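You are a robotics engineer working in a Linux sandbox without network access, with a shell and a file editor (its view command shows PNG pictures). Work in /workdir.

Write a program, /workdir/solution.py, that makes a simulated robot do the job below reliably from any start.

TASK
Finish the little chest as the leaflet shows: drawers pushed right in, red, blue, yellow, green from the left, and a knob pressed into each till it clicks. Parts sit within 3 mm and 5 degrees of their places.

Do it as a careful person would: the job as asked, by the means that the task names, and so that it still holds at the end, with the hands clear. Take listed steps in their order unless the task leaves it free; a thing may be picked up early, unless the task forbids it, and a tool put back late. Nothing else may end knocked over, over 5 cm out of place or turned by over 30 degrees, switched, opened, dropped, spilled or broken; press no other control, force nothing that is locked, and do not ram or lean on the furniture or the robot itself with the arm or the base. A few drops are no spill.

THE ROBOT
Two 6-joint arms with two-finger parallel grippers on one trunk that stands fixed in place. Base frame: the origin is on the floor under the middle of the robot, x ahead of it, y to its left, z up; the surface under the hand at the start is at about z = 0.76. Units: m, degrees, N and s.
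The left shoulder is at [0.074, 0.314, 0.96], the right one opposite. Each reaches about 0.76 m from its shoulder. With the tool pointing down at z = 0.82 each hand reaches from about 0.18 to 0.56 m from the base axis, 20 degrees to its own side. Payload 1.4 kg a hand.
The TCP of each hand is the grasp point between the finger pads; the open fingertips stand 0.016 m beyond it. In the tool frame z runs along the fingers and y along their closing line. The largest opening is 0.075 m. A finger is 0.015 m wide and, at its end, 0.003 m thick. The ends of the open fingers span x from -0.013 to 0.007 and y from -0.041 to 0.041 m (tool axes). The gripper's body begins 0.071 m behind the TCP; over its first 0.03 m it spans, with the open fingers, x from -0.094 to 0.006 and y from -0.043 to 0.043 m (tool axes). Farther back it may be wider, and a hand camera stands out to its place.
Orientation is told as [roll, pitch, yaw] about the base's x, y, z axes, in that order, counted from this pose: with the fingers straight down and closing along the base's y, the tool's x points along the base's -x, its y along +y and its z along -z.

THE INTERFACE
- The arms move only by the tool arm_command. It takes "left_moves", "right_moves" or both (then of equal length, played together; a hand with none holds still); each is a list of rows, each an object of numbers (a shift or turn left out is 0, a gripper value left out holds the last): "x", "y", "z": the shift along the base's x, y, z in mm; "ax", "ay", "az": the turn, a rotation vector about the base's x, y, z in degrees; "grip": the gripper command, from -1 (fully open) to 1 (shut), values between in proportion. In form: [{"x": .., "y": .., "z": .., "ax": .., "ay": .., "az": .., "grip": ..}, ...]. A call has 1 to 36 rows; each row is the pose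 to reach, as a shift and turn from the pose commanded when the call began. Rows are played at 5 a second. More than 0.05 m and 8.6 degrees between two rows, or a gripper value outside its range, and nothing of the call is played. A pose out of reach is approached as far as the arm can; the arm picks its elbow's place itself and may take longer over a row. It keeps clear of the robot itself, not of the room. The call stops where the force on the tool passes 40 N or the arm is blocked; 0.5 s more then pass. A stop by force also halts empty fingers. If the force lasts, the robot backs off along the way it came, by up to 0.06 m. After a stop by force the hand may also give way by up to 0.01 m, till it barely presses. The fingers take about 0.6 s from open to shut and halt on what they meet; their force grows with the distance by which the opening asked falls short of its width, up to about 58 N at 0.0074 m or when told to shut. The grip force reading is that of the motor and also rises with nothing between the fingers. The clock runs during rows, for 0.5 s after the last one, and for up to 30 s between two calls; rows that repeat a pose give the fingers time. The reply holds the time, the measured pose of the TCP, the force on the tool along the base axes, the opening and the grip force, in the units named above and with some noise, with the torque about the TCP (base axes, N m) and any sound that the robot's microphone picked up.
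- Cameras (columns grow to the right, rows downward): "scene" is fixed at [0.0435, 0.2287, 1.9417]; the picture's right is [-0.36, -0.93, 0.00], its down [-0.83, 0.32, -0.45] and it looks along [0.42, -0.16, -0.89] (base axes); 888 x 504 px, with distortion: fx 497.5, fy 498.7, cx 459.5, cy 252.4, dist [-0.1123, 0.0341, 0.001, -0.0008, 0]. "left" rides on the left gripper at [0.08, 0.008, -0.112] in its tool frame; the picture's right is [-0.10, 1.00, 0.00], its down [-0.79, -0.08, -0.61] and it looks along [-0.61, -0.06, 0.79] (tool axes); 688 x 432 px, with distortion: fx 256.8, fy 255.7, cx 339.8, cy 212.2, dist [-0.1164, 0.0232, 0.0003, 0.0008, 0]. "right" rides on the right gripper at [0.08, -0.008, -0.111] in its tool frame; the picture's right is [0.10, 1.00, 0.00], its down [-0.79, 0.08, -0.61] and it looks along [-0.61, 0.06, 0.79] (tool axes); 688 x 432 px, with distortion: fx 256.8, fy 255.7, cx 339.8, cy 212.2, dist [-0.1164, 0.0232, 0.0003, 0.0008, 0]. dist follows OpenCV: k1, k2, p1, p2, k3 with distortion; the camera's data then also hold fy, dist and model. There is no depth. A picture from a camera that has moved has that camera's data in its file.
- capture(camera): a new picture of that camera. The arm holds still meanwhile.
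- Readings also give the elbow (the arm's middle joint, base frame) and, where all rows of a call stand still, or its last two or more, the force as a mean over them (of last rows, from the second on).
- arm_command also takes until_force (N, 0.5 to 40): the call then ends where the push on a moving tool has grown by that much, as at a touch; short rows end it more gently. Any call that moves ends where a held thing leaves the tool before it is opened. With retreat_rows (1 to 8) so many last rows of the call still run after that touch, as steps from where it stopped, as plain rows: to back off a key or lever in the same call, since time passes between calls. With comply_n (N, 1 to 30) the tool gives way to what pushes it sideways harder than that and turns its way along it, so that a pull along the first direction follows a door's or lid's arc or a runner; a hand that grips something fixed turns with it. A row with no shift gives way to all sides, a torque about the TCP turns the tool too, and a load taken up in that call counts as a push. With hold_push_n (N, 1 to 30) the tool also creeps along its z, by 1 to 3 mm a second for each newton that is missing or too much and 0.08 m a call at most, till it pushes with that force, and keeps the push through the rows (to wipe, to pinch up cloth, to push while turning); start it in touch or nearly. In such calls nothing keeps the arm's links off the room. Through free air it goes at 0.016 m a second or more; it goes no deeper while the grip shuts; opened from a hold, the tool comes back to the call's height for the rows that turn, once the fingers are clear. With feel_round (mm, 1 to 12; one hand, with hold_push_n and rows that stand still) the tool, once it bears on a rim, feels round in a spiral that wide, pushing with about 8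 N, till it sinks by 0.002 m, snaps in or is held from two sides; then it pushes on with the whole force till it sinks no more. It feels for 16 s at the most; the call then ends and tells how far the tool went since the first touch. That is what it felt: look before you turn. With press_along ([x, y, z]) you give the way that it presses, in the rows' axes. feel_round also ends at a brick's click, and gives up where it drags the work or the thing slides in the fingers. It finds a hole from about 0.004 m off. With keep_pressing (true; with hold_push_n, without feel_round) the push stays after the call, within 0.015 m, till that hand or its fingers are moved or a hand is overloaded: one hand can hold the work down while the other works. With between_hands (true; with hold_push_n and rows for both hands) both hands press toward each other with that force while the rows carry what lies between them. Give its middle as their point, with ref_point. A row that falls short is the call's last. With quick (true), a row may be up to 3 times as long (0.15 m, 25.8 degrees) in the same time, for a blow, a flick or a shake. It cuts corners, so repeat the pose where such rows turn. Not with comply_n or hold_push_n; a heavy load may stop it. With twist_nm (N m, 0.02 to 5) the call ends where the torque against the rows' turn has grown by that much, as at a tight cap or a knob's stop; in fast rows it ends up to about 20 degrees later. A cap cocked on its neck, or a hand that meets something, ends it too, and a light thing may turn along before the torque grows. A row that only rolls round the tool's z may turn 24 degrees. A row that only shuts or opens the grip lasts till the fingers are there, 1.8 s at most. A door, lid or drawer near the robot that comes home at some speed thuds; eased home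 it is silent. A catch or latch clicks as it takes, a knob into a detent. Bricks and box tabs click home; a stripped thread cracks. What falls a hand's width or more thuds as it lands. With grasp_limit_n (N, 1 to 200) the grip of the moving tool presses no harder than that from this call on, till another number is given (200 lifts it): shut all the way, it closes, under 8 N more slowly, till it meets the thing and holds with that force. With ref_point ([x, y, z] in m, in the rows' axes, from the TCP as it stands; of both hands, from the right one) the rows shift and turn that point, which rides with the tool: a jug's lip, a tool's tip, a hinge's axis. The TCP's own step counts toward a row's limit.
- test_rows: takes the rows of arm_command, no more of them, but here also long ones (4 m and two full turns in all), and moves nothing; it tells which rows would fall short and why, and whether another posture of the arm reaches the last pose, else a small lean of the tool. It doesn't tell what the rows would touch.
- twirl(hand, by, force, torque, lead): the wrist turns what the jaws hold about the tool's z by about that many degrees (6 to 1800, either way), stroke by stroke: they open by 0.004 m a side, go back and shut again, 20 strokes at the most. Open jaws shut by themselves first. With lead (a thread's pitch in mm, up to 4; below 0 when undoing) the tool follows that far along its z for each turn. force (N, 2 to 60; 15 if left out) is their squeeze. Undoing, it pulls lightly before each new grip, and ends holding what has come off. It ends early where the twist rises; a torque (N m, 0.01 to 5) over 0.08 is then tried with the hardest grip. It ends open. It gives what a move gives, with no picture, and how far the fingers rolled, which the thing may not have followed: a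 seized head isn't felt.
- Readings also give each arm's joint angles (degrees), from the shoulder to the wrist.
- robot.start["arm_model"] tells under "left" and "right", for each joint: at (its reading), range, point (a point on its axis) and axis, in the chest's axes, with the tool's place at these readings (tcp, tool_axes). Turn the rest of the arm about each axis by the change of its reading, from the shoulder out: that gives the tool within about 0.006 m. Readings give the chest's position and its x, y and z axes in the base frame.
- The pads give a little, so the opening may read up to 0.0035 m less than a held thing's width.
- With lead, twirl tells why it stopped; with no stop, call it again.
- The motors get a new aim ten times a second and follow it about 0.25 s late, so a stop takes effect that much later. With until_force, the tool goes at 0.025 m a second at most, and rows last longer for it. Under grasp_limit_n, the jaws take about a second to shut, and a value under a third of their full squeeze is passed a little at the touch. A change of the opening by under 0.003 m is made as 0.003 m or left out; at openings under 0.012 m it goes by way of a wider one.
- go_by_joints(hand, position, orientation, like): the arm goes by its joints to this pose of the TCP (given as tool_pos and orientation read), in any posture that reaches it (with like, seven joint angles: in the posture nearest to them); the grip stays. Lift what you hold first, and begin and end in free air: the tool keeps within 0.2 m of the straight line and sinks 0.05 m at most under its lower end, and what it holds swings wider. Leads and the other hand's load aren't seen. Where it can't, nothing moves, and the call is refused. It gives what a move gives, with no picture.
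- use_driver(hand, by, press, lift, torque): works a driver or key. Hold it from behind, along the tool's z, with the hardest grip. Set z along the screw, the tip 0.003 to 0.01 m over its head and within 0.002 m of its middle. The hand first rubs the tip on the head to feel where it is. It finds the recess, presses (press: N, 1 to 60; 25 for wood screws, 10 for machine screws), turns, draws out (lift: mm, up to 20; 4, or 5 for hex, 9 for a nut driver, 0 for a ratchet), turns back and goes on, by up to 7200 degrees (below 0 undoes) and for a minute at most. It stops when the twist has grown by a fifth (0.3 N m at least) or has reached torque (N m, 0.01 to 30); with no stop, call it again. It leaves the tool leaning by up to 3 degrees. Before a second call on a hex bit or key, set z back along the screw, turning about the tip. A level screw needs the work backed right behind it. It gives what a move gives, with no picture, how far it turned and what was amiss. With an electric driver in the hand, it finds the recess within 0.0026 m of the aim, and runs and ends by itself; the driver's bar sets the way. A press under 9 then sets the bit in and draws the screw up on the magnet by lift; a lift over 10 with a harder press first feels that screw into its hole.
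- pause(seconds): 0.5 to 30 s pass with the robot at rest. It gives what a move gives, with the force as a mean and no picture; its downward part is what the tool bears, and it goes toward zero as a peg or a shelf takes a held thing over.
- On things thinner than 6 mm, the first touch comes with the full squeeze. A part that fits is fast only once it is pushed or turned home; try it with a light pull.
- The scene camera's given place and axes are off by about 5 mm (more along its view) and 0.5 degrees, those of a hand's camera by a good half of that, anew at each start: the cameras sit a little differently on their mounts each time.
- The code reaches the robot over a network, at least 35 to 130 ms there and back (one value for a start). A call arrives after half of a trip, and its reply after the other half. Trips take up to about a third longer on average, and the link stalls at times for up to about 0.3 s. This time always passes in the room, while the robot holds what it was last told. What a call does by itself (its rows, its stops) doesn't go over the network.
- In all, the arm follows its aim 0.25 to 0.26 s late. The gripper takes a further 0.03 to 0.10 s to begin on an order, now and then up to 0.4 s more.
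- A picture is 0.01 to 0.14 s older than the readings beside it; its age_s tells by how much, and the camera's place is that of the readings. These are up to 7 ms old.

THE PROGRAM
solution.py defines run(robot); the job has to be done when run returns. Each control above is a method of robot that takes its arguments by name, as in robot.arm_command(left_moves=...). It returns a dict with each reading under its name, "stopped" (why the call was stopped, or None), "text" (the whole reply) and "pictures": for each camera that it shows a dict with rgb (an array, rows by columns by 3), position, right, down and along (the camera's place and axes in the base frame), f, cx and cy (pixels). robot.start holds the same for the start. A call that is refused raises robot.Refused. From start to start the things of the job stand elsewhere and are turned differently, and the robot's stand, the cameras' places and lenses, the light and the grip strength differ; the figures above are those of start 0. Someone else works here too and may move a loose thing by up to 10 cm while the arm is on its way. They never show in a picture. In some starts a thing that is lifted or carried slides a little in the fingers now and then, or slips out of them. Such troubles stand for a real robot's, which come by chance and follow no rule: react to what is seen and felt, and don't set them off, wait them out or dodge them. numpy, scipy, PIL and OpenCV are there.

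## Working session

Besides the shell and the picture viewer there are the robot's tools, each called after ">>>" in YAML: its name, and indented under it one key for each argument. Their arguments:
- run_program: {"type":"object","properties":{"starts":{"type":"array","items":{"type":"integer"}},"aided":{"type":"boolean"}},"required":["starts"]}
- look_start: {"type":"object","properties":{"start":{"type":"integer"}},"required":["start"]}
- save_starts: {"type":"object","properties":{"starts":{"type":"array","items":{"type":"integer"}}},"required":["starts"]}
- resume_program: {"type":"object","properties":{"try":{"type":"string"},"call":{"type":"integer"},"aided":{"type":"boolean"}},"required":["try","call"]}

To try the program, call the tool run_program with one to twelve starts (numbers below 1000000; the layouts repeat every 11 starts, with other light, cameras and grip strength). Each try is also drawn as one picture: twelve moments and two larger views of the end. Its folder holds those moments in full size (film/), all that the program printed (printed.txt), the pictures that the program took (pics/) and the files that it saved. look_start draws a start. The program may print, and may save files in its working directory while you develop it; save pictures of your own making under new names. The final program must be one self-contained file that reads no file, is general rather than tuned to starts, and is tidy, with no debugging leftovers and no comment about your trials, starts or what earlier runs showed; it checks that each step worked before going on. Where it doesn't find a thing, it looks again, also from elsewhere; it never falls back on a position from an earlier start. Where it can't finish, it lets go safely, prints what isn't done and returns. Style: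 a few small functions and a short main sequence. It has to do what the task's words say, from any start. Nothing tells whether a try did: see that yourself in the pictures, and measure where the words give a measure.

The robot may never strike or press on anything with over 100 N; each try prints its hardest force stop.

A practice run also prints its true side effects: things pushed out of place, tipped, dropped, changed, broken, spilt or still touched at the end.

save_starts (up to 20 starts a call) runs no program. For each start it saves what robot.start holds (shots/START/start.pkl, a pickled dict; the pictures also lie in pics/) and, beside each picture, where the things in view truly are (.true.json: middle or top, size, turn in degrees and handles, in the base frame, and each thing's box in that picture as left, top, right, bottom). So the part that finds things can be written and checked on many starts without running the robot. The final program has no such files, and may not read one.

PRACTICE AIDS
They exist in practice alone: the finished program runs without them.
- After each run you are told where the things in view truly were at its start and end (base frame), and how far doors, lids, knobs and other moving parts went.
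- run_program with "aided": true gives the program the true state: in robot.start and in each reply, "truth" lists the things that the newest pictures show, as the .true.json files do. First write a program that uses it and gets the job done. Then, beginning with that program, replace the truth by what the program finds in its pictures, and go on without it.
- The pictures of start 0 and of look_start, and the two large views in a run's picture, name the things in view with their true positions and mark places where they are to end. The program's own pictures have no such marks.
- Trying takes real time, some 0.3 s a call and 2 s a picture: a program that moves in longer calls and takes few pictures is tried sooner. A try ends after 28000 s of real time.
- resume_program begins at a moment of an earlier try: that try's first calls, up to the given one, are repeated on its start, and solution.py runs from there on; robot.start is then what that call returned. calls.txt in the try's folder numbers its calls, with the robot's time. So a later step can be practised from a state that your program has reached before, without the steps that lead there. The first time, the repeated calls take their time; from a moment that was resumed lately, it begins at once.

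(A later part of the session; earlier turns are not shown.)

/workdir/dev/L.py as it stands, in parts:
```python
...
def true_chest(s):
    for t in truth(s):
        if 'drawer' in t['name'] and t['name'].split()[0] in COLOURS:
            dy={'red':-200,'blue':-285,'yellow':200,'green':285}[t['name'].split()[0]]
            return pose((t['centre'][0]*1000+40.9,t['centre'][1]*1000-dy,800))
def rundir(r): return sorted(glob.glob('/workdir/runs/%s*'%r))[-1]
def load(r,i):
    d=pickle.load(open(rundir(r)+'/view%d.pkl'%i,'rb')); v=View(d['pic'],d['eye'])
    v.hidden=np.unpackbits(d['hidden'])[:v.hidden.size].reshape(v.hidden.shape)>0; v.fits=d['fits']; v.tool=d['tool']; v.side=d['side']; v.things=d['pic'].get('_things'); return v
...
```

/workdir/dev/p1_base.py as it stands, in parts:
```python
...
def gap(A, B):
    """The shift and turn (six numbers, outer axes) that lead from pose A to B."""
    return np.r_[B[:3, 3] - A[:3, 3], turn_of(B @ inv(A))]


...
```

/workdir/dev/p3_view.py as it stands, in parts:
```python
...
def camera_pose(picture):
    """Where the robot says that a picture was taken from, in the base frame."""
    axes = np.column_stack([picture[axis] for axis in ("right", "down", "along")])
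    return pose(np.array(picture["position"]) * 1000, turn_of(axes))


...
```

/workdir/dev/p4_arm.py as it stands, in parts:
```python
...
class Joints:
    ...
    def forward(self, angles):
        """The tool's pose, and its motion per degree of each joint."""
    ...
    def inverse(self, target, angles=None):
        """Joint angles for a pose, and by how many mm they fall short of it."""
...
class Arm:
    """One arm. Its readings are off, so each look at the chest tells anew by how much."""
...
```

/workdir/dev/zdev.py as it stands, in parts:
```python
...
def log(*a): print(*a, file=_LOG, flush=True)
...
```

```bash
cd /workdir; cat dev/p6_task.py dev/zdev.py dev/L.py dev/kl.py dev/x1.py
```

```text
# ----------------------------------------------------------------- the bench

class Bench:
    """The two arms, and where the drawers were last seen."""

    def __init__(self, robot):
        self.robot, self.drawers = robot, {}
        self.arms = [Arm(robot, side) for side in ("left", "right")]
        chest = find_chest(robot.start["pictures"]["scene"])
        for arm in self.arms:
            arm.chest = chest
            arm.go(moved(arm.pose, (0, 0, 45)))
        for arm in self.arms:
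            self.survey(170 * arm.sign)

    def arm_for(self, *targets):
        """The arm that reaches some poses best; the other one makes room."""
        other, arm = sorted(self.arms, key=lambda arm: arm.ease(*targets))
        if not arm.ease(*targets):
            raise Trouble("neither arm reaches")
        other.park()
        return arm

    def survey(self, y):
        """Look at the board from above its front edge, and note the drawers."""
        outlook = tool((-110, y, 110), 35)
        arm = self.arm_for(outlook)
        arm.travel(outlook)
        view = arm.look()
        for colour in COLOURS:
            found = find_drawer(view, colour)
            if found is not None and abs(found[1, 3] - y) < 220:
                self.drawers[colour] = found
        return view

    def search_drawer(self, colour):
        last = self.drawers.pop(colour, bay(colour))[1, 3]
        for y in [np.clip(last, -250, 250)] + sorted((-200, 0, 200), key=lambda y: abs(y - last)):
            self.survey(y)
            if colour in self.drawers:
                return
        raise Trouble("the %s drawer is nowhere to be seen" % colour)

    def in_the_way(self, colour, *ys):
        """The other loose drawers that a drawer carried between these places would meet."""
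        middles = {other: apply(T, (33, 0, 0)) for other, T in self.drawers.items()
                   if other != colour and not in_bay(T, other)}
        return [other for other, (x, y, _) in middles.items() if x < 35 and min(ys) - 72 < y < max(ys) + 72]

    def let_go(self):
        for arm in self.arms:
            if arm.opening < 70:
                arm.grip(min(75, arm.opening + 16))
                arm.go(moved(arm.pose, (-30, 0, 0)))


# ------------------------------------------------------------------- drawers

DRAWER_GRASP = tool((4, 0, 4), 32)     # in the drawer's frame
LANE_X = -80                           # where a carried drawer's front passes along the chest


def level(T):
    return pose(T[:3, 3], (0, 0, yaw_of(T)))


def in_bay(drawer, colour):
    x, y, z = drawer[:3, 3]
    return x > -62 and abs(y - BAY_Y[colour]) < 5 and abs(z - BAY_Z) < 6


def pusher(colour, x):
    """The tool's pose when the fingertips are at x before a drawer's middle."""
    return tool((x - 20.6, BAY_Y[colour], BAY_Z - 2), 55)


def take_drawer(arm, colour, drawer):
    """Grasp a drawer by its sides; gives its pose in the tool's frame."""
    arm.travel(level(drawer) @ pose((-20, 0, 45)) @ DRAWER_GRASP, opening=70)
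    for _ in range(5):
        quality, drawer = fit_drawer(arm.look(), colour, drawer, (4, 4, 1.5, 0.7, 0.7, 3))
        if quality < 0.4:
            raise Trouble("the %s drawer is not where it was" % colour)
        if (abs(gap(arm.pose, level(drawer) @ DRAWER_GRASP)) < (3.5, 2.5, 3, 1.5, 3, 1.5)).all():
            break
        arm.go(level(drawer) @ DRAWER_GRASP)
    arm.grip(0)
    if not 48 < arm.opening < 58:
        raise Trouble("the fingers missed the %s drawer" % colour)
    held = inv(arm.pose) @ drawer
    held[1, 3] = 0
    return held


def see_held_drawer(arm, colour, held):
    view = arm.look(apply(held, DRAWER.solid))
    quality, T = fit_drawer(view, colour, arm.pose @ held, (3, 1, 3, 0.5, 2.5, 0.5), arm.pose)
    if quality < 0.35 or arm.opening < 45:
        raise Trouble("the %s drawer left the fingers" % colour)
    return inv(arm.pose) @ T


def carry(arm, held, y, z):
    """Take a held drawer along the front of the chest to y, with its middle at height z."""
    start = arm.pose @ held
    way = moved(start, (0, 0, z - start[2, 3])), pose((LANE_X, start[1, 3], z)), pose((LANE_X, y, z))
    if not arm.go(*[T @ inv(held) for T in way]):
        raise Trouble("carrying a drawer was cut short")


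def insert_drawer(arm, colour, held):
    """Put a held drawer part way into its bay; gives its pose there."""
    for _ in range(3):
        for _ in range(6):
            now = see_held_drawer(arm, colour, held)
            miss = gap(arm.pose @ now @ pose((66, 0, 0)), bay(colour, -7))
            if (abs(miss) < (3, 1.3, 1.3, 1.2, 2, 1.5)).all():
                break
            arm.go(bay(colour, -73) @ inv(now))
        for x in (-56, -40):
            arm.go(bay(colour, x) @ inv(now), step=7, touching=True)
            if (arm.pose @ now)[0, 3] < x - 6:
                break
        drawer = arm.pose @ now
        if drawer[0, 3] > -52:
            arm.grip(66)
            arm.go(moved(arm.pose, (-36, 0, 0)))
            return drawer
        arm.go(bay(colour, -76) @ inv(now), step=7)
    raise Trouble("the %s drawer does not enter its bay" % colour)


def put_drawer_down(arm, colour, held, y):
    held = see_held_drawer(arm, colour, held)
    arm.go(pose((-76, y, 19)) @ inv(held), step=7, touching=True)
    arm.grip(70)
    return pose((-76, y, 21))


def push_drawer(arm, colour, drawer):
    """Push a drawer home with the fingertips; gives its pose as seen afterwards."""
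    before = pusher(colour, drawer[0, 3] - 10)
    if norm(gap(arm.pose, before)[:3]) > 30:
        arm.travel(moved(before, (-15, 0, 0)))
    arm.go(before, opening=24)
    arm.look()
    arm.go(pusher(colour, -4), pusher(colour, 7), step=8, touching=True)
    arm.go(pusher(colour, -20), tool((-70, BAY_Y[colour], 70), 40))
    arm.grip(75)
    quality, drawer = fit_front(arm.look(), colour)
    if quality < 0.4:
        raise Trouble("the %s drawer is not right in" % colour)
    return drawer


def move_drawer(bench, colour, to_bay):
    """Take a loose drawer to its bay, or to a free spot from where it can be taken on."""
    drawer = bench.drawers[colour]
    grasp, goal = level(drawer) @ DRAWER_GRASP, pusher(colour, 8)
    to_bay = to_bay and max(arm.ease(grasp, goal) for arm in bench.arms) > 55
    arm = bench.arm_for(grasp, goal) if to_bay else bench.arm_for(grasp)
    spots = [y for y in range(-280, 281, 20) if not bench.in_the_way(colour, y)]
    y = BAY_Y[colour] if to_bay else min(spots, key=lambda y: abs(y + arm.chest[1, 3]))
    held = take_drawer(arm, colour, drawer)
    carry(arm, held, y, 75 if bench.in_the_way(colour, drawer[1, 3], y) else BAY_Z)
    bench.drawers[colour] = insert_drawer(arm, colour, held) if to_bay else put_drawer_down(arm, colour, held, y)


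def mount_drawer(bench, colour):
    for _ in range(10):
        try:
            if colour not in bench.drawers:
                bench.search_drawer(colour)
            drawer = bench.drawers[colour]
            if not in_bay(drawer, colour):
                move_drawer(bench, colour, True)
            elif drawer[0, 3] < -2:
                bench.drawers[colour] = push_drawer(bench.arm_for(pusher(colour, 8)), colour, drawer)
            else:
                return
        except Trouble as trouble:
            print("Trying again:", trouble)
            bench.let_go()
            bench.search_drawer(colour)
    raise Trouble("the %s drawer could not be put in" % colour)


# --------------------------------------------------------------------- knobs

KNOB_GRASP = tool((-10, 0, 5), 50)     # in the knob's frame


def aimed(at, towards):
    """The pose at a place whose x axis points at another place."""
    x, y, z = np.subtract(towards, at)
    return pose(at, np.degrees([0, np.arctan2(-z, x), np.arctan2(y, x)]))


def take_knob(arm, y):
    """Draw the knob out of the holder at y; gives its pose in the tool's frame."""
    seat = pose((51.3, y, 31.6))
    grasp = seat @ KNOB_GRASP
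    arm.travel(moved(grasp, (-110, 0, 50)), moved(grasp, (-24, 0, 0)), opening=36)
    if fit_knob(arm.look(), seat, (1, 1.5, 1, 0.1, 0.1, 0.1))[0] < 0.4:
        raise Trouble("a holder is empty")
    for _ in range(5):
        arm.go(grasp, step=8)
        arm.look()
        if (abs(gap(arm.pose, grasp)) < (1.5, 1, 1.5, 2, 1.5, 1.5)).all():
            break
    arm.grip(0)
    held = see_held_knob(arm, inv(arm.pose) @ moved(seat, (0, arm.pose[1, 3] - y, 0)))
    held = inv(arm.pose) @ aimed((arm.pose @ held)[:3, 3], (69, y, 31.6))
    arm.go(moved(arm.pose, (-25, 0, 1)), step=8)
    return held


def see_held_knob(arm, held):
    if not 15 < arm.opening < 23:
        raise Trouble("the knob left the fingers")
    view = arm.look(apply(held, KNOB.solid))
    quality, T = fit_knob(view, arm.pose @ held, (0.7, 0.3, 2, 0.1, 0.1, 0.1))
    if quality < 0.3:
        raise Trouble("the knob is not seen in the fingers")
    return inv(arm.pose) @ T


def insert_knob(arm, colour, held):
    """Put the peg of a held knob into a drawer's hole; gives the tool's pose when it is home."""
    lane = [pose((-52, y, BAY_Z - 8)) @ inv(held) for y in ((arm.pose @ held)[1, 3], BAY_Y[colour])]
    if not arm.go(*lane):
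        raise Trouble("carrying a knob was cut short")
    hole = bay(colour)
    for shift in [(0, 0)] * 2 + [(r * np.sin(a), r * np.cos(a)) for r in (2, 3.5) for a in np.arange(6) * 1.05]:
        goal = moved(hole, (0, *shift))
        for _ in range(6):
            tip = see_held_knob(arm, held) @ pose((KNOB_LENGTH, 0, 0))
            miss = gap(arm.pose @ tip, goal)
            log("tip miss", miss)
            if miss[0] < 5 and norm(miss[1:3]) < 0.9:
                break
            arm.go(moved(goal, (-7 if miss[0] > 12 else -3, 0, 0)) @ inv(tip), step=6)
        arm.go(moved(goal, (7, 0, 0)) @ inv(tip), step=4, touching=True)
        log("depth", (arm.pose @ tip)[0, 3])
        if (arm.pose @ tip)[0, 3] > 4:
            return moved(arm.pose, (8.6 - (arm.pose @ tip)[0, 3], 0, 0))
        arm.go(moved(goal, (-6, 0, 0)) @ inv(tip), step=6)
    raise Trouble("the knob does not find the %s drawer's hole" % colour)


def press(arm, home):
    """Press on past a pose, harder and harder, till a click is heard."""
    clicks = arm.clicks
    for beyond in (10, 15, 20, 25):
        arm.follow([moved(home, (beyond - 3, 0, 0)), moved(home, (beyond, 0, 0))], touching=True)
        if arm.clicks > clicks:
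            break
    arm.follow([moved(home, (4, 0, 0)), home], touching=True)
    return arm.clicks > clicks


def mount_knob(bench, colour, y):
    arm = bench.arm_for(tool((40, y, 36), 50), pusher(colour, 0))
    clicked = press(arm, insert_knob(arm, colour, take_knob(arm, y)))
    arm.grip(38)
    arm.go(moved(arm.pose, (-35, 0, 0)))
    quality, knob = fit_knob(arm.look(), bay(colour, -14.2), (2, 1, 1, 0.1, 0.1, 0.1))
    print(colour, "knob", clicked, round(quality, 2), knob[:3, 3])


def run(robot):
    bench = Bench(robot)
    for colour in COLOURS:
        mount_drawer(bench, colour)
    for colour, y in zip(COLOURS, (210, 275, -275, -210)):
        mount_knob(bench, colour, y)
    for arm in bench.arms:
        arm.park()


import sys as _sys, pickle as _pk, time as _tm, traceback as _tb, re as _re
np.set_printoptions(precision=1, suppress=True, linewidth=200)
_LOG = open('log.txt', 'w'); _N = {'call': 0, 'pic': 0}; _VIEWS = []; _Q = []
def _f(T): return '[%6.1f %6.1f %6.1f |%5.1f %5.1f %5.1f]' % (*T[:3, 3], *turn_of(T))
def _t(T):
    e = Rotation.from_matrix(T[:3, :3] @ tool((0, 0, 0), 0)[:3, :3].T).as_euler('xyz', degrees=True)
    return '[%6.1f %6.1f %6.1f |%5.1f %5.1f %5.1f]' % (*T[:3, 3], *e)
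def log(*a): print(*a, file=_LOG, flush=True)
def _short(x):
    if isinstance(x, np.ndarray): return _f(x) if x.shape == (4, 4) else str(x) if x.size < 9 else 'arr'
    if isinstance(x, (tuple, list)): return '(' + ', '.join(map(_short, x)) + ')'
    if isinstance(x, Arm): return x.side
    if isinstance(x, (float, np.floating)): return '%.2f' % x
    return str(x) if isinstance(x, (str, int, bool, type(None), np.bool_)) else type(x).__name__
_play, _look, _locate, _follow, _vinit = Arm.play, Arm.look, View.locate, Arm.follow, View.__init__
def play(s, rows, **o):
    r = _play(s, rows, **o); _N['call'] += 1; s._r = r
    extra = [l for l in r['text'].split('\n') if not _re.match(r'(clock|left_|right_|chest |(left|right) joints allow)', l)]
    log('  #%d t%.0f %s n%d %s w%.1f F%s %s %s %s' % (_N['call'], r['clock'], s.side[0], len(rows), _t(s.pose), s.opening, np.array(r[s.side + '_contact_force']), {k: v for k, v in o.items()} or '', r['stopped'] or '', ' / '.join(extra)[:400]))
    return r
def follow(s, path, *a, **o):
    q0, l0 = s.angles, s.lag; r = _follow(s, path, *a, **o); log('      miss', gap(path[-1], s.pose))
    _Q.append(dict(side=s.side, q0=q0, l0=l0, q1=s.angles, l1=s.lag, goal=s.angles_for(path[-1], s.angles)[0], prev=s.angles_for(path[-2], s.angles)[0] if len(path) > 1 else q0, n=len(path), o=o, call=_N['call']))
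    return r
def vinit(s, picture, eye):
    _vinit(s, picture, eye); s._fits = []; s._pic = picture; s._id = len(_VIEWS); _VIEWS.append(s)
    for v in _VIEWS[:-3]: v.__dict__.pop('edge_maps', None); v.__dict__.pop('hsv', None)
def look(s, *a, **k):
    p0 = s.pose; v = _look(s, *a, **k); _N['call'] += 1
    v._fits = [('JIG', v.quality, np.eye(4))]; v._tool = s.pose; v._side = s.side
    log('  #%d view%d %s q%.2f %s moved by %s' % (_N['call'], v._id, s.side[0], v.quality, _t(s.pose), gap(p0, s.pose)))
    for t in v._pic.get('_truth', []): log('        truth', t)
    return v
def locate(s, shape, *a, **k):
    q, T = _locate(s, shape, *a, **k)
    s._fits.append(([n for n, x in globals().items() if x is shape][0], q, T)); return q, T
Arm.play, Arm.look, View.locate, Arm.follow, View.__init__ = play, look, locate, follow, vinit
def _wrap(name, quiet):
    f = globals()[name]
    def g(*a, **k):
        if not quiet: log('>', name, _short(a))
        try: r = f(*a, **k)
        except Trouble as e: log('!', name, e); raise
        if r is not None and not (name in ('fit_drawer', 'fit_front') and r[0] < 0.3 and _sys._getframe(1).f_code.co_name == 'find_drawer'): log('    =' if quiet else '<', name, _short(r))
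        return r
    globals()[name] = g
for _n, _x in list(globals().items()):
    if type(_x) is type(log) and _n.split('_')[0] in ('fit', 'find', 'take', 'insert', 'push', 'press', 'see', 'put', 'carry', 'survey', 'search', 'check', 'mount', 'move', 'turn') and _n not in ('turn_of', 'fit_drawer_x'):
        _wrap(_n, _n.split('_')[0] in ('fit', 'find', 'see'))
_run = run
class _Robot:
    def __init__(s, r): s.r = r
    def __getattr__(s, n): return getattr(s.r, n)
    def capture(s, camera):
        r = s.r.capture(camera=camera)
        if camera == 'scene': _N['call'] += 1
        r['pictures'][camera]['_things'] = r.get('truth')
        return r
def run(robot):
    t0 = _tm.process_time(); _pk.dump(robot.start, open('start.pkl', 'wb'))
    try: _run(_Robot(robot))
    except Exception: log(_tb.format_exc()); print(_tb.format_exc()[-600:])
    _pk.dump(_Q, open('moves.pkl', 'wb')); log('cpu', _tm.process_time() - t0)
    for v in _VIEWS:
        _pk.dump(dict(pic=v._pic, eye=v.eye, hidden=np.packbits(v.hidden), fits=v._fits, tool=getattr(v, '_tool', None), side=getattr(v, '_side', None)), open('view%d.pkl' % v._id, 'wb'))
def revive(robot, path):
    class R: pass
    r = R(); r.start = _pk.load(open(path, 'rb'))
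    arms = [Arm(r, side) for side in ("left", "right")]
    chest = find_chest(r.start["pictures"]["scene"])
    now = robot.pause(seconds=0.5)
    for arm in arms:
        arm.robot, arm.chest = robot, chest
        arm.angles = np.delete(now[arm.side + '_joint angles'], 2); arm.note(now)
    return arms
import pickle, time, json, sys, glob, os
for _f in ('p1_base','p2_shapes','p3_view','p4_arm','p5_find','p6_task'):
    if os.path.exists('/workdir/dev/%s.py'%_f): exec(compile(open('/workdir/dev/%s.py'%_f).read(),_f,'exec'))
np.set_printoptions(precision=1,suppress=True,linewidth=160)
def fmt(T): return '[%6.1f %6.1f %6.1f |%5.1f %5.1f %5.1f]'%(*T[:3,3],*turn_of(T))
def draw(v,items=(),S=2,flip=True,mask=True):
    im=cv2.resize(v.rgb[...,::-1],None,fx=S,fy=S,interpolation=cv2.INTER_CUBIC)
    if mask:
        c,_=cv2.findContours(cv2.resize(v.hidden.astype(np.uint8),im.shape[1::-1]),cv2.RETR_LIST,cv2.CHAIN_APPROX_SIMPLE); cv2.drawContours(im,c,-1,(255,0,255))
    for m,T in items:
        P,D=v.pieces(m,T,v.hidden)
        if not len(P): continue
        a=(v.project(apply(T,P-D))+.5)*S-.5; b=(v.project(apply(T,P+D))+.5)*S-.5
        for x,y in zip(a,b): cv2.line(im,tuple(np.round(x*16).astype(int)),tuple(np.round(y*16).astype(int)),(0,255,255) if m is JIG else (255,255,0),1,cv2.LINE_AA,4)
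    return im[::-1,::-1].copy() if flip else im
def sheet(ims,cols,out='/workdir/v/a.png'):
    h=max(i.shape[0] for i in ims); w=max(i.shape[1] for i in ims)
    ims=[cv2.copyMakeBorder(i,0,h-i.shape[0],0,w-i.shape[1],0) for i in ims]
    while len(ims)%cols: ims.append(ims[0]*0)
    cv2.imwrite(out,np.vstack([np.hstack(ims[i:i+cols]) for i in range(0,len(ims),cols)]))
def shot(s): return pickle.load(open(f'/workdir/shots/{s}/start.pkl','rb'))
def truth(s): return json.load(open(f'/workdir/shots/{s}/pics/000_scene.true.json'))['things']
def true_chest(s):
    for t in truth(s):
        if 'drawer' in t['name'] and t['name'].split()[0] in COLOURS:
            dy={'red':-200,'blue':-285,'yellow':200,'green':285}[t['name'].split()[0]]
            return pose((t['centre'][0]*1000+40.9,t['centre'][1]*1000-dy,800))
def rundir(r): return sorted(glob.glob('/workdir/runs/%s*'%r))[-1]
def load(r,i):
    d=pickle.load(open(rundir(r)+'/view%d.pkl'%i,'rb')); v=View(d['pic'],d['eye'])
    v.hidden=np.unpackbits(d['hidden'])[:v.hidden.size].reshape(v.hidden.shape)>0; v.fits=d['fits']; v.tool=d['tool']; v.side=d['side']; v.things=d['pic'].get('_things'); return v
def show(r,ids,S=1.2,cols=2,crop=None,over=True):
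    ims=[]
    for i in ids:
        v=load(r,i); best={}
        for n,q,T in v.fits:
            if n not in best or q>best[n][0]: best[n]=(q,T)
        im=draw(v,[(globals()[n],T) for n,(q,T) in best.items() if over],S,flip=v.side is not None,mask=False)
        if crop: im=im[int(crop[1]*S):int(crop[3]*S),int(crop[0]*S):int(crop[2]*S)].copy()
        cv2.putText(im,str(i),(5,22),0,.7,(0,0,255),2); ims.append(im)
    sheet(ims,cols)
import sys,re,glob
for R in sys.argv[1:]:
    R=sorted(glob.glob('/workdir/runs/%s*'%R))[-1]; print('==',R); out=''
    L=open(R+'/log.txt').read().split('\n'); last=''; held=''; view=''
    for l in L:
        num=lambda s:' '.join(re.findall(r'-?\d+\.?\d*',s))
        if ' view' in l: view=re.search(r'view(\d+)',l).group(1)
        m=re.search(r' w(\d+\.\d)',l)
        if m: w=m.group(1)
        if l.startswith('< take_knob'): print('\ntake v'+view,l[12:],'w',w); n=0
        elif l.startswith('tip miss'): last=num(l[l.index('['):]).split()[:3]; n+=1
        elif '= see_held_knob' in l: held=num(l[l.index('['):]).split()[:3]
        elif l.startswith('depth'): print('   v%s n%d miss %s held %s w%s -> %.1f'%(view,n,','.join(last),','.join(held),w,float(l[6:]))); n=0
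        elif l.startswith('< press'): print('  ',l)


def run(robot):
    L, R = revive(robot, '/workdir/shots/7/start.pkl')
    L.look(); L.look(); p0 = L.pose; off0 = L.offset.copy()
    R.look()
    for k in range(1, 17):
        L.follow([moved(p0, (2 * k - 1, 0, 0)), moved(p0, (2 * k, 0, 0))] + [moved(p0, (2 * k, 0, 0))] * 3, touching=True)
        log('torque', L._r['left_ft_torque'])
        if k % 2 == 0:
            keep = L.offset.copy(); L.look(); log('offset', L.offset - off0); L.offset = keep
    L.grip(40)
    L.go(moved(L.pose, (-35, 0, 0))); L.look()
```

```bash
cd /workdir; ls runs; for r in 011_start0 011_start1 011_start3 011_start5; do python dev/kl.py $r; done 2>&1 | cut -c1-150
```

```text
002_start1
003_start7
004_start7
005_start7
005_start9
006_start9
007_start7
008_start7
009_start7
010_start0
011_start0
011_start1
011_start3
011_start5
== /workdir/runs/011_start0

take v39 [  -3.1   -0.0   10.9 |  1.8 -128.7  -1.3] w 18.4
   v44 n5 miss 3.2,-0.2,-0.2 held -3.2,0.0,10.9 w18.4 -> 8.9
   < press True

take v50 [  -4.5    0.0    9.1 |  1.5 -121.2  -0.8] w 18.6
   v56 n6 miss 2.5,-1.5,-1.3 held -4.2,0.0,9.2 w18.6 -> 3.5
   v60 n4 miss 4.6,-0.4,0.5 held -4.2,0.0,9.2 w18.6 -> 3.0
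   v66 n6 miss 3.9,-1.,0.7 held -4.1,0.0,9.2 w18.6 -> 5.9
   < press True

take v70 [  -3.6   -0.0    9.8 | -2.9 -126.7   1.9] w 18.4
   v74 n4 miss 3.2,-0.3,0.4 held -3.7,-0.1,9.6 w18.4 -> 7.6
   < press True

take v79 [  -3.4    0.0   11.4 | -3.3 -129.3   1.9] w 18.4
   v85 n6 miss 2.3,-0.,-1.8 held -3.2,-0.0,11.6 w18.4 -> 5.6
   < press True
== /workdir/runs/011_start1

take v74 [  -6.6    0.0   10.1 |  2.6 -129.8  -1.4] w 18.3
   v80 n6 miss 4.1,-1.,3.4 held -6.5,0.1,10.2 w18.3 -> 8.2
   < press True

take v88 [  -2.8    0.1    9.9 |  0.2 -129.7  -0.1] w 18.3
   v91 n3 miss 2.,0.6,0.2 held -2.7,0.1,10.0 w18.3 -> 4.5
   < press True

take v95 [  -1.7   -0.0   10.2 |  3.1 -127.7  -1.1] w 18.3
   v101 n6 miss 3.8,0.2,0.8 held -1.5,-0.0,10.3 w18.3 -> 2.7
   v107 n6 miss 2.5,-0.4,-1.5 held -1.5,-0.0,10.2 w18.3 -> 2.6
   v110 n3 miss 3.1,0.6,-0.1 held -1.5,-0.0,10.2 w18.3 -> 3.5
   v113 n3 miss 4.1,0.,-0.1 held -1.5,-0.1,10.3 w18.3 -> 3.3
   v119 n6 miss 2.1,0.3,-2. held -1.5,-0.0,10.2 w18.3 -> 3.7
   v124 n5 miss 3.4,0.6,-0.4 held -1.5,-0.1,10.3 w18.3 -> 3.6
   v128 n4 miss 2.4,-0.,0. held -1.5,-0.1,10.3 w18.3 -> 3.5
   v132 n4 miss 2.2,0.1,-0.5 held -1.6,-0.0,10.2 w18.3 -> 2.7
   v134 n2 miss 3.7,0.7,0.4 held -1.5,-0.0,10.3 w18.3 -> 3.4
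   v140 n6 miss 4.1,1.4,2.5 held -1.5,-0.0,10.4 w18.3 -> 3.9
   v146 n6 miss 2.2,-0.9,-2. held -1.6,-0.1,10.3 w18.3 -> 3.1
   v148 n2 miss 3.8,-0.8,0.2 held -1.5,-0.1,10.3 w18.3 -> 2.6
   v151 n3 miss 3.1,-0.5,0.5 held -1.5,-0.1,10.3 w18.3 -> 2.8
   v153 n2 miss 3.2,-0.3,-0.2 held -1.6,-0.0,10.2 w18.3 -> 3.2
== /workdir/runs/011_start3

take v38 [  -2.7    0.0    9.9 |  0.5 -126.3  -0.1] w 18.3
   v43 n5 miss 3.7,0.1,0.1 held -2.9,0.1,9.8 w18.3 -> 7.0
   < press True

take v49 [  -2.0    0.1    9.8 | -0.3 -124.8   0.4] w 18.3
   v55 n6 miss 3.2,0.2,-1.7 held -2.1,0.1,9.6 w18.3 -> 3.5
   v58 n3 miss 3.4,-0.2,-0.8 held -1.9,0.1,9.7 w18.3 -> 2.5
   v64 n6 miss 4.5,-0.3,-0.4 held -1.9,0.1,9.6 w18.3 -> 3.1
   v70 n6 miss 2.2,0.1,-2.4 held -2.1,0.1,9.6 w18.3 -> 4.4
   < press False

take v78 [  -2.9   -0.1   10.5 |  3.4 -129.3  -1.8] w 18.5
   v84 n6 miss 4.,-1.3,0.3 held -3.0,-0.1,10.6 w18.3 -> 2.2
   v86 n2 miss 3.7,-0.4,-0.4 held -3.0,-0.1,10.7 w18.3 -> 1.8
   v89 n3 miss 3.4,-0.5,0.7 held -2.7,-0.1,10.8 w18.3 -> 2.3
   v92 n3 miss 2.5,0.3,0.6 held -2.8,-0.1,10.8 w18.3 -> 2.7
   v96 n4 miss 3.4,-0.8,0.3 held -2.9,-0.1,10.8 w18.3 -> 1.9
   v100 n4 miss 2.2,-0.6,0.1 held -2.9,-0.0,10.7 w18.3 -> 3.0
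   v105 n5 miss 2.7,0.7,0.5 held -2.8,-0.1,10.8 w18.3 -> 7.3
   < press True

take v113 [  -6.7   -0.0   10.2 |  3.1 -126.5  -1.7] w 18.3
   v116 n3 miss 2.1,0.,-0.1 held -6.9,-0.1,9.9 w18.3 -> 8.5
   < press True
== /workdir/runs/011_start5

take v99 [  -2.9    0.0   10.4 | -2.8 -128.5   1.7] w 18.3
   v103 n4 miss 2.3,0.2,-0.3 held -3.0,0.1,10.3 w18.3 -> 4.0
   < press False

take v107 [  -2.0    0.0    9.8 | -2.0 -128.0   0.8] w 18.3
   v113 n6 miss 3.9,-0.4,0.1 held -2.0,0.1,9.7 w18.3 -> 3.0
   v119 n6 miss 2.7,1.3,-2.8 held -2.0,0.1,9.7 w18.3 -> 3.6
   v125 n6 miss 2.8,-0.9,-1.3 held -2.0,0.1,9.8 w18.3 -> 4.5
   < press False

take v133 [  -5.2   -0.1   10.1 |  0.1 -128.6  -0.1] w 18.3
   v138 n5 miss 1.8,-0.5,0.4 held -5.2,-0.1,9.9 w18.3 -> 1.8
   v141 n3 miss 3.,-0.3,-0.5 held -5.3,-0.1,9.9 w18.3 -> 3.3
   v147 n6 miss 3.4,0.5,0.7 held -5.3,-0.1,10.0 w18.3 -> 4.1
   < press True

take v155 [  -4.6   -0.1   10.1 | -0.3 -126.8   0.2] w 18.6
   v158 n3 miss 3.,-0.3,0.1 held -4.6,-0.1,10.0 w18.6 -> 2.0
   v164 n6 miss 2.6,0.1,-0.4 held -4.6,-0.1,10.0 w18.6 -> 2.3
   v167 n3 miss 2.3,-0.3,-0.4 held -4.7,-0.1,10.0 w18.5 -> 2.0
   v171 n4 miss 2.,-0.1,0.8 held -4.7,-0.1,10.0 w18.5 -> 2.1
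   v177 n6 miss 4.3,-0.8,1.9 held -4.6,-0.1,10.0 w18.5 -> 2.1
   v180 n3 miss 2.1,0.3,-0.1 held -4.7,-0.1,10.0 w18.5 -> 2.2
   v186 n6 miss 3.8,2.9,1.3 held -4.7,-0.1,10.0 w18.5 -> 2.7
   v189 n3 miss 2.8,-0.6,0.1 held -4.6,-0.1,10.0 w18.5 -> 3.7
   v192 n3 miss 2.,0.1,-0.5 held -4.6,-0.1,10.0 w18.5 -> 2.3
   v198 n6 miss 2.3,-0.9,0. held -4.6,-0.1,10.0 w18.5 -> 1.8
   v204 n6 miss 1.8,-0.7,-0.8 held -4.7,-0.1,10.0 w18.5 -> 2.0
   v210 n6 miss 3.3,-1.1,-0.1 held -4.7,-0.1,10.0 w18.5 -> 2.2
   v216 n6 miss 1.4,0.,-0.5 held -4.6,-0.1,10.0 w18.5 -> 2.1
   v218 n2 miss 3.1,-0.6,0.2 held -4.6,-0.1,10.0 w18.5 -> 2.2
```

```bash
cd /workdir; ls runs/011_start5* | head -30; grep -n "insert_drawer\|^! \|^> move_drawer" runs/011_start5*/log.txt | cut -c1-200
```

```text
calls.txt
film
film.png
log.txt
moves.pkl
pics
printed.txt
solution.py
start.pkl
view0.pkl
view1.pkl
view10.pkl
view100.pkl
view101.pkl
view102.pkl
view103.pkl
view104.pkl
view105.pkl
view106.pkl
view107.pkl
view108.pkl
view109.pkl
view11.pkl
view110.pkl
view111.pkl
view112.pkl
view113.pkl
view114.pkl
view115.pkl
view116.pkl
39:> move_drawer (Bench, red, True)
54:> insert_drawer (right, red, [   4.5    0.0   -0.5 | -0.9 -147.3   0.2])
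75:< insert_drawer [ -39.5   91.4   39.1 |  0.0  -0.6  -0.0]
89:> move_drawer (Bench, blue, True)
104:> insert_drawer (right, blue, [   3.3    0.0   -0.5 | -0.1 -147.1  -0.3])
178:! insert_drawer the blue drawer does not enter its bay
179:! move_drawer the blue drawer does not enter its bay
229:> move_drawer (Bench, blue, True)
248:> insert_drawer (right, blue, [   5.2    0.0    1.7 | -0.1 -147.4   0.8])
325:! insert_drawer the blue drawer does not enter its bay
326:! move_drawer the blue drawer does not enter its bay
348:> move_drawer (Bench, blue, True)
367:> insert_drawer (right, blue, [   6.8    0.0    0.7 | -0.1 -147.5  -0.4])
421:! insert_drawer the blue drawer does not enter its bay
422:! move_drawer the blue drawer does not enter its bay
444:> move_drawer (Bench, blue, True)
459:> insert_drawer (right, blue, [   5.8    0.0    0.9 | -0.2 -147.4  -0.2])
514:< insert_drawer [ -40.5   28.3   39.5 | -0.2  -0.2  -0.2]
528:> move_drawer (Bench, yellow, True)
543:> insert_drawer (right, yellow, [   5.2    0.0    1.7 |  0.6 -147.1  -0.2])
581:< insert_drawer [ -40.3  -30.7   40.0 |  0.0   0.2   0.1]
595:> move_drawer (Bench, green, True)
620:> move_drawer (Bench, green, True)
637:> insert_drawer (right, green, [   4.4    0.0    3.0 |  0.4 -147.1  -0.0])
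653:< insert_drawer [ -37.1  -91.6   39.6 |  0.2  -0.4  -0.0]
1495:! insert_knob the knob does not find the green drawer's hole
1496:! mount_knob the knob does not find the green drawer's hole
```

```bash
cd /workdir; sed -n 89,180p runs/011_start5*/log.txt | cut -c1-170
```

```text
> move_drawer (Bench, blue, True)
> take_drawer (right, blue, [ -73.5 -285.8   21.4 | -0.1   0.3  -0.1])
  #30 t70 r n25 [ -89.0 -284.6   68.2 | -0.1 -31.8   0.2] w70.0 F[ 0.1 -0.1  1.1]   
      miss [ 0.6  1.2 -2.3 -0.1  0.2  0.2]
  #31 view12 r q0.88 [ -86.9 -282.4   69.3 |  0.6 -31.4  -0.3] moved by [ 2.1  2.1  1.1  0.6  0.4 -0.1]
    = fit_drawer (0.84, [ -74.1 -287.8   22.4 | -0.2   0.8   0.8])
  #32 t73 r n4 [ -70.4 -286.7   24.3 |  0.2 -31.8   0.8] w70.0 F[-1.4  0.9  2. ]   
      miss [-0.3  1.  -2.2  0.1  0.2  0.1]
  #33 view13 r q0.84 [ -70.7 -288.1   23.7 |  0.4 -31.8   0.5] moved by [-0.3 -1.4 -0.6  0.2  0.1 -0.2]
    = fit_drawer (0.85, [ -73.9 -288.0   22.0 | -0.0   1.0   0.8])
  #34 t74 r n2 [ -70.8 -288.3   23.4 |  0.3 -31.8   0.7] w53.3 F[-0.5  0.6  2.4]   
< take_drawer [   3.3    0.0   -0.5 | -0.1 -147.1  -0.3]
> carry (right, [   3.3    0.0   -0.5 | -0.1 -147.1  -0.3], 30.60, 39.30)
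  #35 t80 r n22 [ -79.6   27.3   40.2 | -0.1 -32.8  -0.0] w53.3 F[-2.  -2.   0.5]   
      miss [-2.7 -3.3 -0.5 -0.4  0.  -0.1]
> insert_drawer (right, blue, [   3.3    0.0   -0.5 | -0.1 -147.1  -0.3])
  #36 view14 r q0.80 [ -79.6   25.3   40.1 | -0.4 -33.2   0.3] moved by [-0.  -2.  -0.  -0.3 -0.4  0.1]
    = fit_drawer (0.86, [ -83.1   24.8   39.1 | -0.7  -0.7   0.0])
    = see_held_drawer [   3.5   -0.5   -1.1 | -0.1 -147.5  -0.4]
  #37 t82 r n3 [ -69.0   32.8   40.5 |  0.5 -32.2  -0.4] w53.3 F[-2.5 -0.9  0.7]   
      miss [ 0.5  1.6  0.2  0.1  0.3 -0.1]
  #38 view15 r q0.81 [ -70.1   35.3   40.7 |  0.6 -32.2  -0.1] moved by [-1.1  2.5  0.3  0.1  0.   0.3]
    = fit_drawer (0.87, [ -73.4   34.8   39.7 |  0.1   0.2   0.3])
    = see_held_drawer [   3.4   -0.5   -0.9 | -0.3 -147.6  -0.4]
  #39 t84 r n3 [ -72.0   30.2   37.3 | -0.2 -32.2  -0.0] w53.3 F[ 2.8  1.8 -1.6]   
      miss [-2.4 -0.9 -3.  -0.5  0.3  0. ]
  #40 view16 r q0.81 [ -72.1   30.6   36.7 |  0.0 -32.1  -0.1] moved by [-0.   0.4 -0.6  0.1  0.1  0. ]
    = fit_drawer (0.86, [ -75.4   30.1   35.7 | -0.3   0.5  -0.0])
    = see_held_drawer [   3.3   -0.5   -0.9 | -0.2 -147.5  -0.4]
  #41 t86 r n3 [ -69.2   32.1   39.3 |  0.7 -32.4  -0.4] w53.3 F[-0.7  0.3 -2.8]   
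      miss [ 0.5  1.  -1.1  0.3  0.1  0.1]
  #42 view17 r q0.81 [ -69.3   32.2   38.8 |  0.7 -32.4  -0.3] moved by [-0.1  0.1 -0.5  0.   0.   0. ]
    = fit_drawer (0.86, [ -72.6   31.7   37.8 |  0.3   0.2   0.1])
    = see_held_drawer [   3.3   -0.5   -0.9 | -0.2 -147.5  -0.4]
  #43 t88 r n3 [ -70.6   29.0   38.4 | -0.3 -32.3  -0.1] w53.3 F[-1.6 -0.9 -1.3]   
      miss [-0.8 -2.1 -2.  -0.6  0.3 -0.1]
  #44 view18 r q0.81 [ -69.5   28.3   38.7 | -0.2 -32.2  -0.2] moved by [ 1.1 -0.7  0.4  0.1  0.1 -0.1]
    = fit_drawer (0.87, [ -72.7   27.8   37.7 | -0.5   0.2  -0.3])
    = see_held_drawer [   3.3   -0.5   -0.8 | -0.2 -147.5  -0.4]
  #45 t90 r n3 [ -69.2   31.9   39.6 |  0.8 -32.3  -0.5] w53.3 F[ 1.4  1.6 -2.4]   
      miss [ 0.6  0.8 -0.8  0.3  0.2  0. ]
  #46 view19 r q0.81 [ -68.6   31.2   39.4 |  0.8 -32.3  -0.6] moved by [ 0.6 -0.7 -0.2  0.  -0.  -0.1]
    = fit_drawer (0.88, [ -71.8   30.8   38.3 |  0.3   0.2  -0.1])
    = see_held_drawer [   3.3   -0.5   -0.8 | -0.2 -147.5  -0.4]
  #47 t92 r n4 [ -61.7   29.5   36.7 | -0.6 -30.3   1.0] w53.3 F[-4.3 -0.9 -0.4]   
      miss [-8.9 -1.5 -3.7 -0.9  2.2  0.7]
  #48 t93 r n3 [ -70.6   31.1   41.2 |  0.0 -32.6  -0.2] w53.3 F[ 3.7  2.5 -1.8]   
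      miss [ 2.2  0.   0.8 -0.3 -0.1 -0.1]
  #49 view20 r q0.80 [ -70.3   31.3   41.0 |  0.2 -32.5  -0.2] moved by [ 0.4  0.2 -0.2  0.1  0.1  0. ]
    = fit_drawer (0.87, [ -73.6   30.8   39.9 | -0.2  -0.0  -0.1])
    = see_held_drawer [   3.4   -0.5   -0.9 | -0.2 -147.5  -0.4]
  #50 t95 r n4 [ -61.5   30.6   39.5 |  0.4 -31.3   0.6] w53.3 F[-6.5 -1.9  1.2]   
      miss [-8.8 -0.4 -0.8 -0.   1.2  0.9]
  #51 t96 r n3 [ -71.6   29.5   41.2 |  0.6 -32.6  -0.4] w53.3 F[ 3.7  2.  -0.4]   
      miss [ 1.1 -1.6  0.9  0.2 -0.1  0. ]
  #52 view21 r q0.81 [ -71.5   29.2   41.2 |  0.8 -32.6  -0.5] moved by [ 0.1 -0.3 -0.   0.2  0.  -0. ]
    = fit_drawer (0.87, [ -74.7   28.7   40.1 |  0.4  -0.1   0.0])
    = see_held_drawer [   3.3   -0.5   -0.8 | -0.2 -147.5  -0.4]
  #53 t98 r n3 [ -70.9   30.4   40.9 |  0.8 -32.6  -0.7] w53.3 F[-4.  -2.8 -0.5]   
      miss [-1.1 -0.7  0.5  0.4 -0.1 -0.2]
  #54 view22 r q0.79 [ -70.6   30.8   41.7 |  1.1 -32.7  -0.9] moved by [ 0.3  0.4  0.8  0.2 -0.1 -0.1]
    = fit_drawer (0.88, [ -73.9   30.4   40.7 |  0.6   0.0  -0.2])
    = see_held_drawer [   3.3   -0.5   -0.9 | -0.3 -147.3  -0.3]
  #55 t100 r n3 [ -67.8   32.4   42.2 |  0.8 -33.0  -0.6] w53.3 F[-1.1 -1.   0. ]   
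      miss [ 1.9  1.3  1.8  0.4 -0.3  0. ]
  #56 view23 r q0.82 [ -67.5   32.7   42.1 |  0.9 -32.9  -0.6] moved by [ 0.3  0.3 -0.1  0.   0.1 -0. ]
    = fit_drawer (0.82, [ -70.7   32.2   41.0 |  0.4  -0.9  -0.3])
    = see_held_drawer [   3.3   -0.6   -0.8 |  0.0 -148.0  -0.5]
  #57 t102 r n3 [ -69.4   30.9   40.0 |  0.3 -31.7  -0.1] w53.3 F[-2.3 -1.7 -0.2]   
      miss [ 0.4 -0.3 -0.4 -0.1  0.3 -0.1]
  #58 view24 r q0.79 [ -69.7   32.5   39.9 |  0.4 -31.8   0.1] moved by [-0.3  1.6 -0.1  0.1 -0.1  0.3]
    = fit_drawer (0.87, [ -73.0   32.0   38.9 |  0.0   0.6   0.5])
    = see_held_drawer [   3.3   -0.5   -0.9 | -0.3 -147.6  -0.4]
  #59 t104 r n3 [ -69.9   32.0   38.8 |  0.0 -32.5   0.0] w53.3 F[ 2.2 -0.6 -1.4]   
      miss [-0.1  0.9 -1.6 -0.3 -0.1  0.2]
  #60 view25 r q0.81 [ -69.1   30.3   38.0 |  0.0 -32.5  -0.2] moved by [ 0.7 -1.7 -0.8 -0.   0.  -0.2]
    = fit_drawer (0.85, [ -72.3   29.8   36.9 | -0.3  -0.1  -0.1])
    = see_held_drawer [   3.3   -0.5   -0.8 | -0.1 -147.6  -0.4]
  #61 t106 r n3 [ -70.7   31.5   38.3 |  0.3 -32.2  -0.2] w53.3 F[ 1.5  0.  -0.9]   
      miss [-0.9  0.4 -2.1 -0.1  0.1 -0. ]
  #62 view26 r q0.81 [ -70.6   31.6   38.1 |  0.3 -32.2  -0.2] moved by [ 0.2  0.1 -0.2  0.   0.  -0. ]
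    = fit_drawer (0.86, [ -73.9   31.1   37.1 | -0.0   0.2   0.0])
    = see_held_drawer [   3.3   -0.5   -0.9 | -0.2 -147.6  -0.4]
  #63 t108 r n3 [ -72.0   30.7   37.9 |  0.0 -32.0   0.1] w53.3 F[-0.8 -0.3 -1.4]   
      miss [-2.3 -0.4 -2.4 -0.3  0.5  0.2]
  #64 t110 r n4 [ -61.4   34.2   39.7 |  0.5 -31.3   0.7] w53.3 F[-4.8 -1.6  0.7]   
      miss [-8.7  3.1 -0.6  0.1  1.1  1.1]
  #65 t111 r n3 [ -74.0   32.0   37.9 |  0.1 -32.4   0.2] w53.3 F[ 2.6  1.8 -1.1]   
      miss [-1.3  0.9 -2.4 -0.2  0.1  0.3]
! insert_drawer the blue drawer does not enter its bay
! move_drawer the blue drawer does not enter its bay
  #66 t112 r n2 [ -74.1   32.3   37.8 |  0.2 -32.4  -0.2] w69.3 F[ 2.2  0.4 -0.6]   
```

```bash
cd /workdir; cat > dev/a1.py <<'E'
exec(open('/workdir/dev/L.py').read())
np.set_printoptions(precision=2)
import re
class R: pass
out=[]
for run in ('011_start0','011_start1','011_start3','011_start5'):
    d=rundir(run); r=R(); r.start=pickle.load(open(d+'/start.pkl','rb'))
    arms={s:Arm(r,s) for s in ('left','right')}
    chest=true_chest(int(run[9:]))
    L=open(d+'/log.txt').read()
    callof={int(b):int(a) for a,b in re.findall(r'#(\d+) view(\d+)',L)}
    M={m['call']:m for m in pickle.load(open(d+'/moves.pkl','rb'))}
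    seq=[]
    for v,c in callof.items():
        p=pickle.load(open(d+'/view%d.pkl'%v,'rb')); a=arms[p['side']]
        reading=camera_pose(p['pic'])@inv(a.told_mount)
        near=[M[k] for k in M if k<c and M[k]['side']==p['side']][-1]
        q=a.joints.inverse(reading,near['q1'])[0]
        qt=a.joints.inverse(chest@p['tool'],q)[0]
        seq.append(dict(run=run,v=v,c=c,side=p['side'],q=q,qt=qt,tool=p['tool'],read=inv(chest)@reading,m=near,J=a.joints.forward(q)[1]))
    out+=seq
pickle.dump(out,open('/workdir/dev/seq.pkl','wb'))
E
python dev/a1.py; cat > dev/a2.py <<'E'
exec(open('/workdir/dev/L.py').read())
np.set_printoptions(precision=2,linewidth=200)
S=pickle.load(open('/workdir/dev/seq.pkl','rb'))
S=[s for s in S if s['run']=='011_start5' and 155<s['v']<185]
for a,b in zip(S,S[1:]):
    m=b['m']
    print(b['v'],'want',m['goal']-m['q0'],'got',m['q1']-m['q0'],'drift',b['q']-m['q1'],'err',gap(b['read'],b['tool'])[:3].round(1))
print(S[0]['J'])
E
python dev/a2.py
```

```text
157 want [-1.01  2.25 -6.55  5.17 -1.56 -0.27] got [-1.03  2.16 -6.65  5.43 -1.61 -0.17] drift [-0.04  0.04 -0.1   0.07 -0.15 -0.  ] err [-2.9  0.5  2.8]
158 want [-0.57  0.69 -0.78 -0.11 -0.26 -0.37] got [-0.77  0.54 -0.89  0.32 -0.69 -0.28] drift [-0.03  0.05 -0.09  0.07 -0.11  0.05] err [-3.   0.8  2.7]
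159 want [ 0.46 -2.05  2.74 -2.01  0.34  0.31] got [ 0.56 -1.74  2.89 -1.98  0.65  0.31] drift [ 0.02 -0.01 -0.04  0.08 -0.13  0.04] err [-2.4 -1.5  2.2]
160 want [ 0.11  0.07 -0.81  0.15 -0.35 -0.02] got [ 0.03 -0.   -1.06  0.41 -0.6  -0.02] drift [-0.09  0.04 -0.04 -0.03 -0.21 -0.03] err [-2.5 -1.3  2.5]
161 want [ 0.02  0.11  0.19 -0.16  0.19 -0.04] got [-0.06  0.07  0.29 -0.71  0.32 -0.13] drift [ 0.    0.06 -0.17  0.16 -0.04  0.05] err [-2.7 -1.3  2.7]
162 want [ 0.08  0.12 -0.1   0.42 -0.08  0.07] got [ 0.05 -0.06 -0.    0.24 -0.12  0.13] drift [ 0.01  0.07 -0.15  0.12 -0.06  0.04] err [-2.6 -1.7  2.5]
163 want [ 0.09  0.12 -0.09  0.21  0.01 -0.05] got [ 0.01  0.05 -0.11  0.79 -0.05 -0.04] drift [ 0.01  0.02 -0.18  0.21 -0.1   0.07] err [-2.5 -1.7  2.5]
164 want [ 0.08  0.06 -0.01 -0.44  0.07  0.03] got [-0.04 -0.06 -0.08 -0.25  0.18  0.05] drift [-0.01  0.05 -0.13  0.12 -0.19  0.02] err [-2.7 -1.2  2.3]
165 want [ 0.68 -1.94  2.64 -1.82  1.11  0.42] got [ 0.58 -2.24  2.64 -1.74  1.3   0.42] drift [-0.    0.09 -0.05 -0.05 -0.11 -0.01] err [-2.5 -1.5  2.2]
166 want [-0.    0.36 -0.8   0.64 -0.29 -0.06] got [-0.02  0.46 -0.89  0.39 -0.72 -0.02] drift [ 0.01  0.05 -0.04 -0.01 -0.03  0.04] err [-2.4 -1.1  2.6]
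167 want [-0.06 -0.07  0.08  0.3   0.35 -0.05] got [-0.12 -0.05  0.19 -0.1   0.69 -0.01] drift [-0.02  0.1  -0.14  0.06 -0.15  0.01] err [-3.   0.   2.4]
168 want [ 0.32 -2.16  2.65 -1.65  0.71  0.35] got [ 0.55 -2.15  2.83 -1.45  0.9   0.43] drift [ 0.02  0.01 -0.1   0.11 -0.06  0.02] err [-2.6 -1.4  2.3]
169 want [ 0.15  0.72 -0.87 -0.29 -0.01  0.06] got [ 0.19  0.37 -0.78 -0.13 -0.07  0.03] drift [-0.09  0.05 -0.05 -0.01 -0.17 -0.04] err [-2.7 -1.4  2.7]
170 want [-0.07  0.44 -0.19 -0.03 -0.    0.  ] got [-0.3   0.63 -0.25 -0.21 -0.2  -0.07] drift [-0.08  0.03 -0.14  0.17 -0.14  0.01] err [-3.1  0.8  2.5]
171 want [-0.07 -0.24  0.11  0.13  0.18  0.03] got [-0.21 -0.08  0.06  0.   -0.11 -0.01] drift [-0.03  0.06 -0.16  0.16 -0.12  0.  ] err [-3.   0.7  2.3]
172 want [ 0.65 -1.87  2.83 -2.25  1.18  0.41] got [ 0.57 -1.84  2.45 -1.75  1.23  0.23] drift [ 0.01  0.02 -0.1   0.11 -0.07  0.04] err [-2.6 -1.5  2.2]
173 want [ 0.26  0.84 -0.19 -0.89 -0.05  0.17] got [ 0.25  0.68  0.13 -1.25 -0.58  0.21] drift [ 0.05  0.04 -0.15  0.13 -0.09  0.03] err [-2.8 -1.6  2.3]
174 want [-0.04  0.2  -0.41  0.47  0.41 -0.03] got [-0.05  0.37 -0.6   0.79  0.7  -0.  ] drift [-0.06 -0.05 -0.01  0.05 -0.22 -0.04] err [-2.8 -0.1  2.6]
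175 want [-0.14 -0.15  0.26 -0.41 -0.2  -0.11] got [-0.08 -0.12  0.48 -0.5  -0.16 -0.02] drift [ 0.02  0.02 -0.12  0.13 -0.12  0.04] err [-2.9 -0.2  2.3]
176 want [-0.06 -0.08 -0.22  0.11 -0.08 -0.04] got [-0.   -0.02 -0.07 -0.47 -0.14 -0.03] drift [ 0.04  0.03 -0.11  0.1  -0.12  0.03] err [-3.  -0.6  2.1]
177 want [-0.04 -0.07 -0.18  0.59 -0.01 -0.04] got [ 0.03  0.   -0.3   1.24 -0.04 -0.09] drift [ 0.03  0.06 -0.11  0.07 -0.03  0.04] err [-3.  -0.4  2.4]
178 want [ 0.38 -1.79  2.73 -2.03  0.77  0.28] got [ 0.39 -1.91  3.11 -2.21  0.8   0.33] drift [-0.05  0.06 -0.07 -0.   -0.16 -0.02] err [-2.5 -1.2  2.4]
179 want [-0.36  0.66 -0.83  0.04 -0.42 -0.35] got [-0.3   0.88 -1.1   0.   -0.59 -0.29] drift [ 0.01 -0.01 -0.11  0.17 -0.03  0.06] err [-2.9  0.5  2.5]
180 want [-0.3  -0.18  0.2   0.13  0.16 -0.09] got [-0.25 -0.08  0.02  0.2   0.67 -0.05] drift [-0.01 -0.01 -0.08  0.13 -0.15  0.02] err [-2.9  0.8  2.2]
181 want [ 0.29 -1.91  2.74 -1.92  0.62  0.21] got [ 0.37 -1.79  3.27 -2.33  0.55  0.36] drift [-0.    0.07 -0.11  0.03 -0.1   0.05] err [-2.6 -1.5  2.2]
182 want [-0.2   0.11 -1.2   0.77 -0.21 -0.38] got [-0.34  0.08 -1.66  1.17 -0.53 -0.24] drift [ 0.02  0.08 -0.12  0.07 -0.05  0.04] err [-3.1  0.6  2.5]
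183 want [-0.18  0.1   0.44 -0.4   0.2  -0.21] got [-0.08  0.11  0.27 -0.38  0.52 -0.28] drift [ 0.03  0.01 -0.17  0.18 -0.05  0.06] err [-3.2  0.8  2.5]
184 want [-0.13  0.    0.17 -0.07 -0.29  0.04] got [ 0.05 -0.06  0.07 -0.16 -0.23 -0.01] drift [ 0.01  0.08 -0.16  0.17 -0.08  0.04] err [-3.   0.4  2.7]
[[-1.52 -2.11 -6.36 -2.92  0.4   0.02]
 [ 6.79 -0.66 -2.   -0.92 -2.86  0.77]
 [ 0.   -6.58 -5.41 -2.88  0.35  0.01]
 [ 0.   -0.3  -0.3  -0.3  -0.57  0.82]
 [ 0.    0.95  0.95  0.95 -0.18 -0.01]
 [ 1.    0.    0.    0.   -0.8  -0.57]]
```

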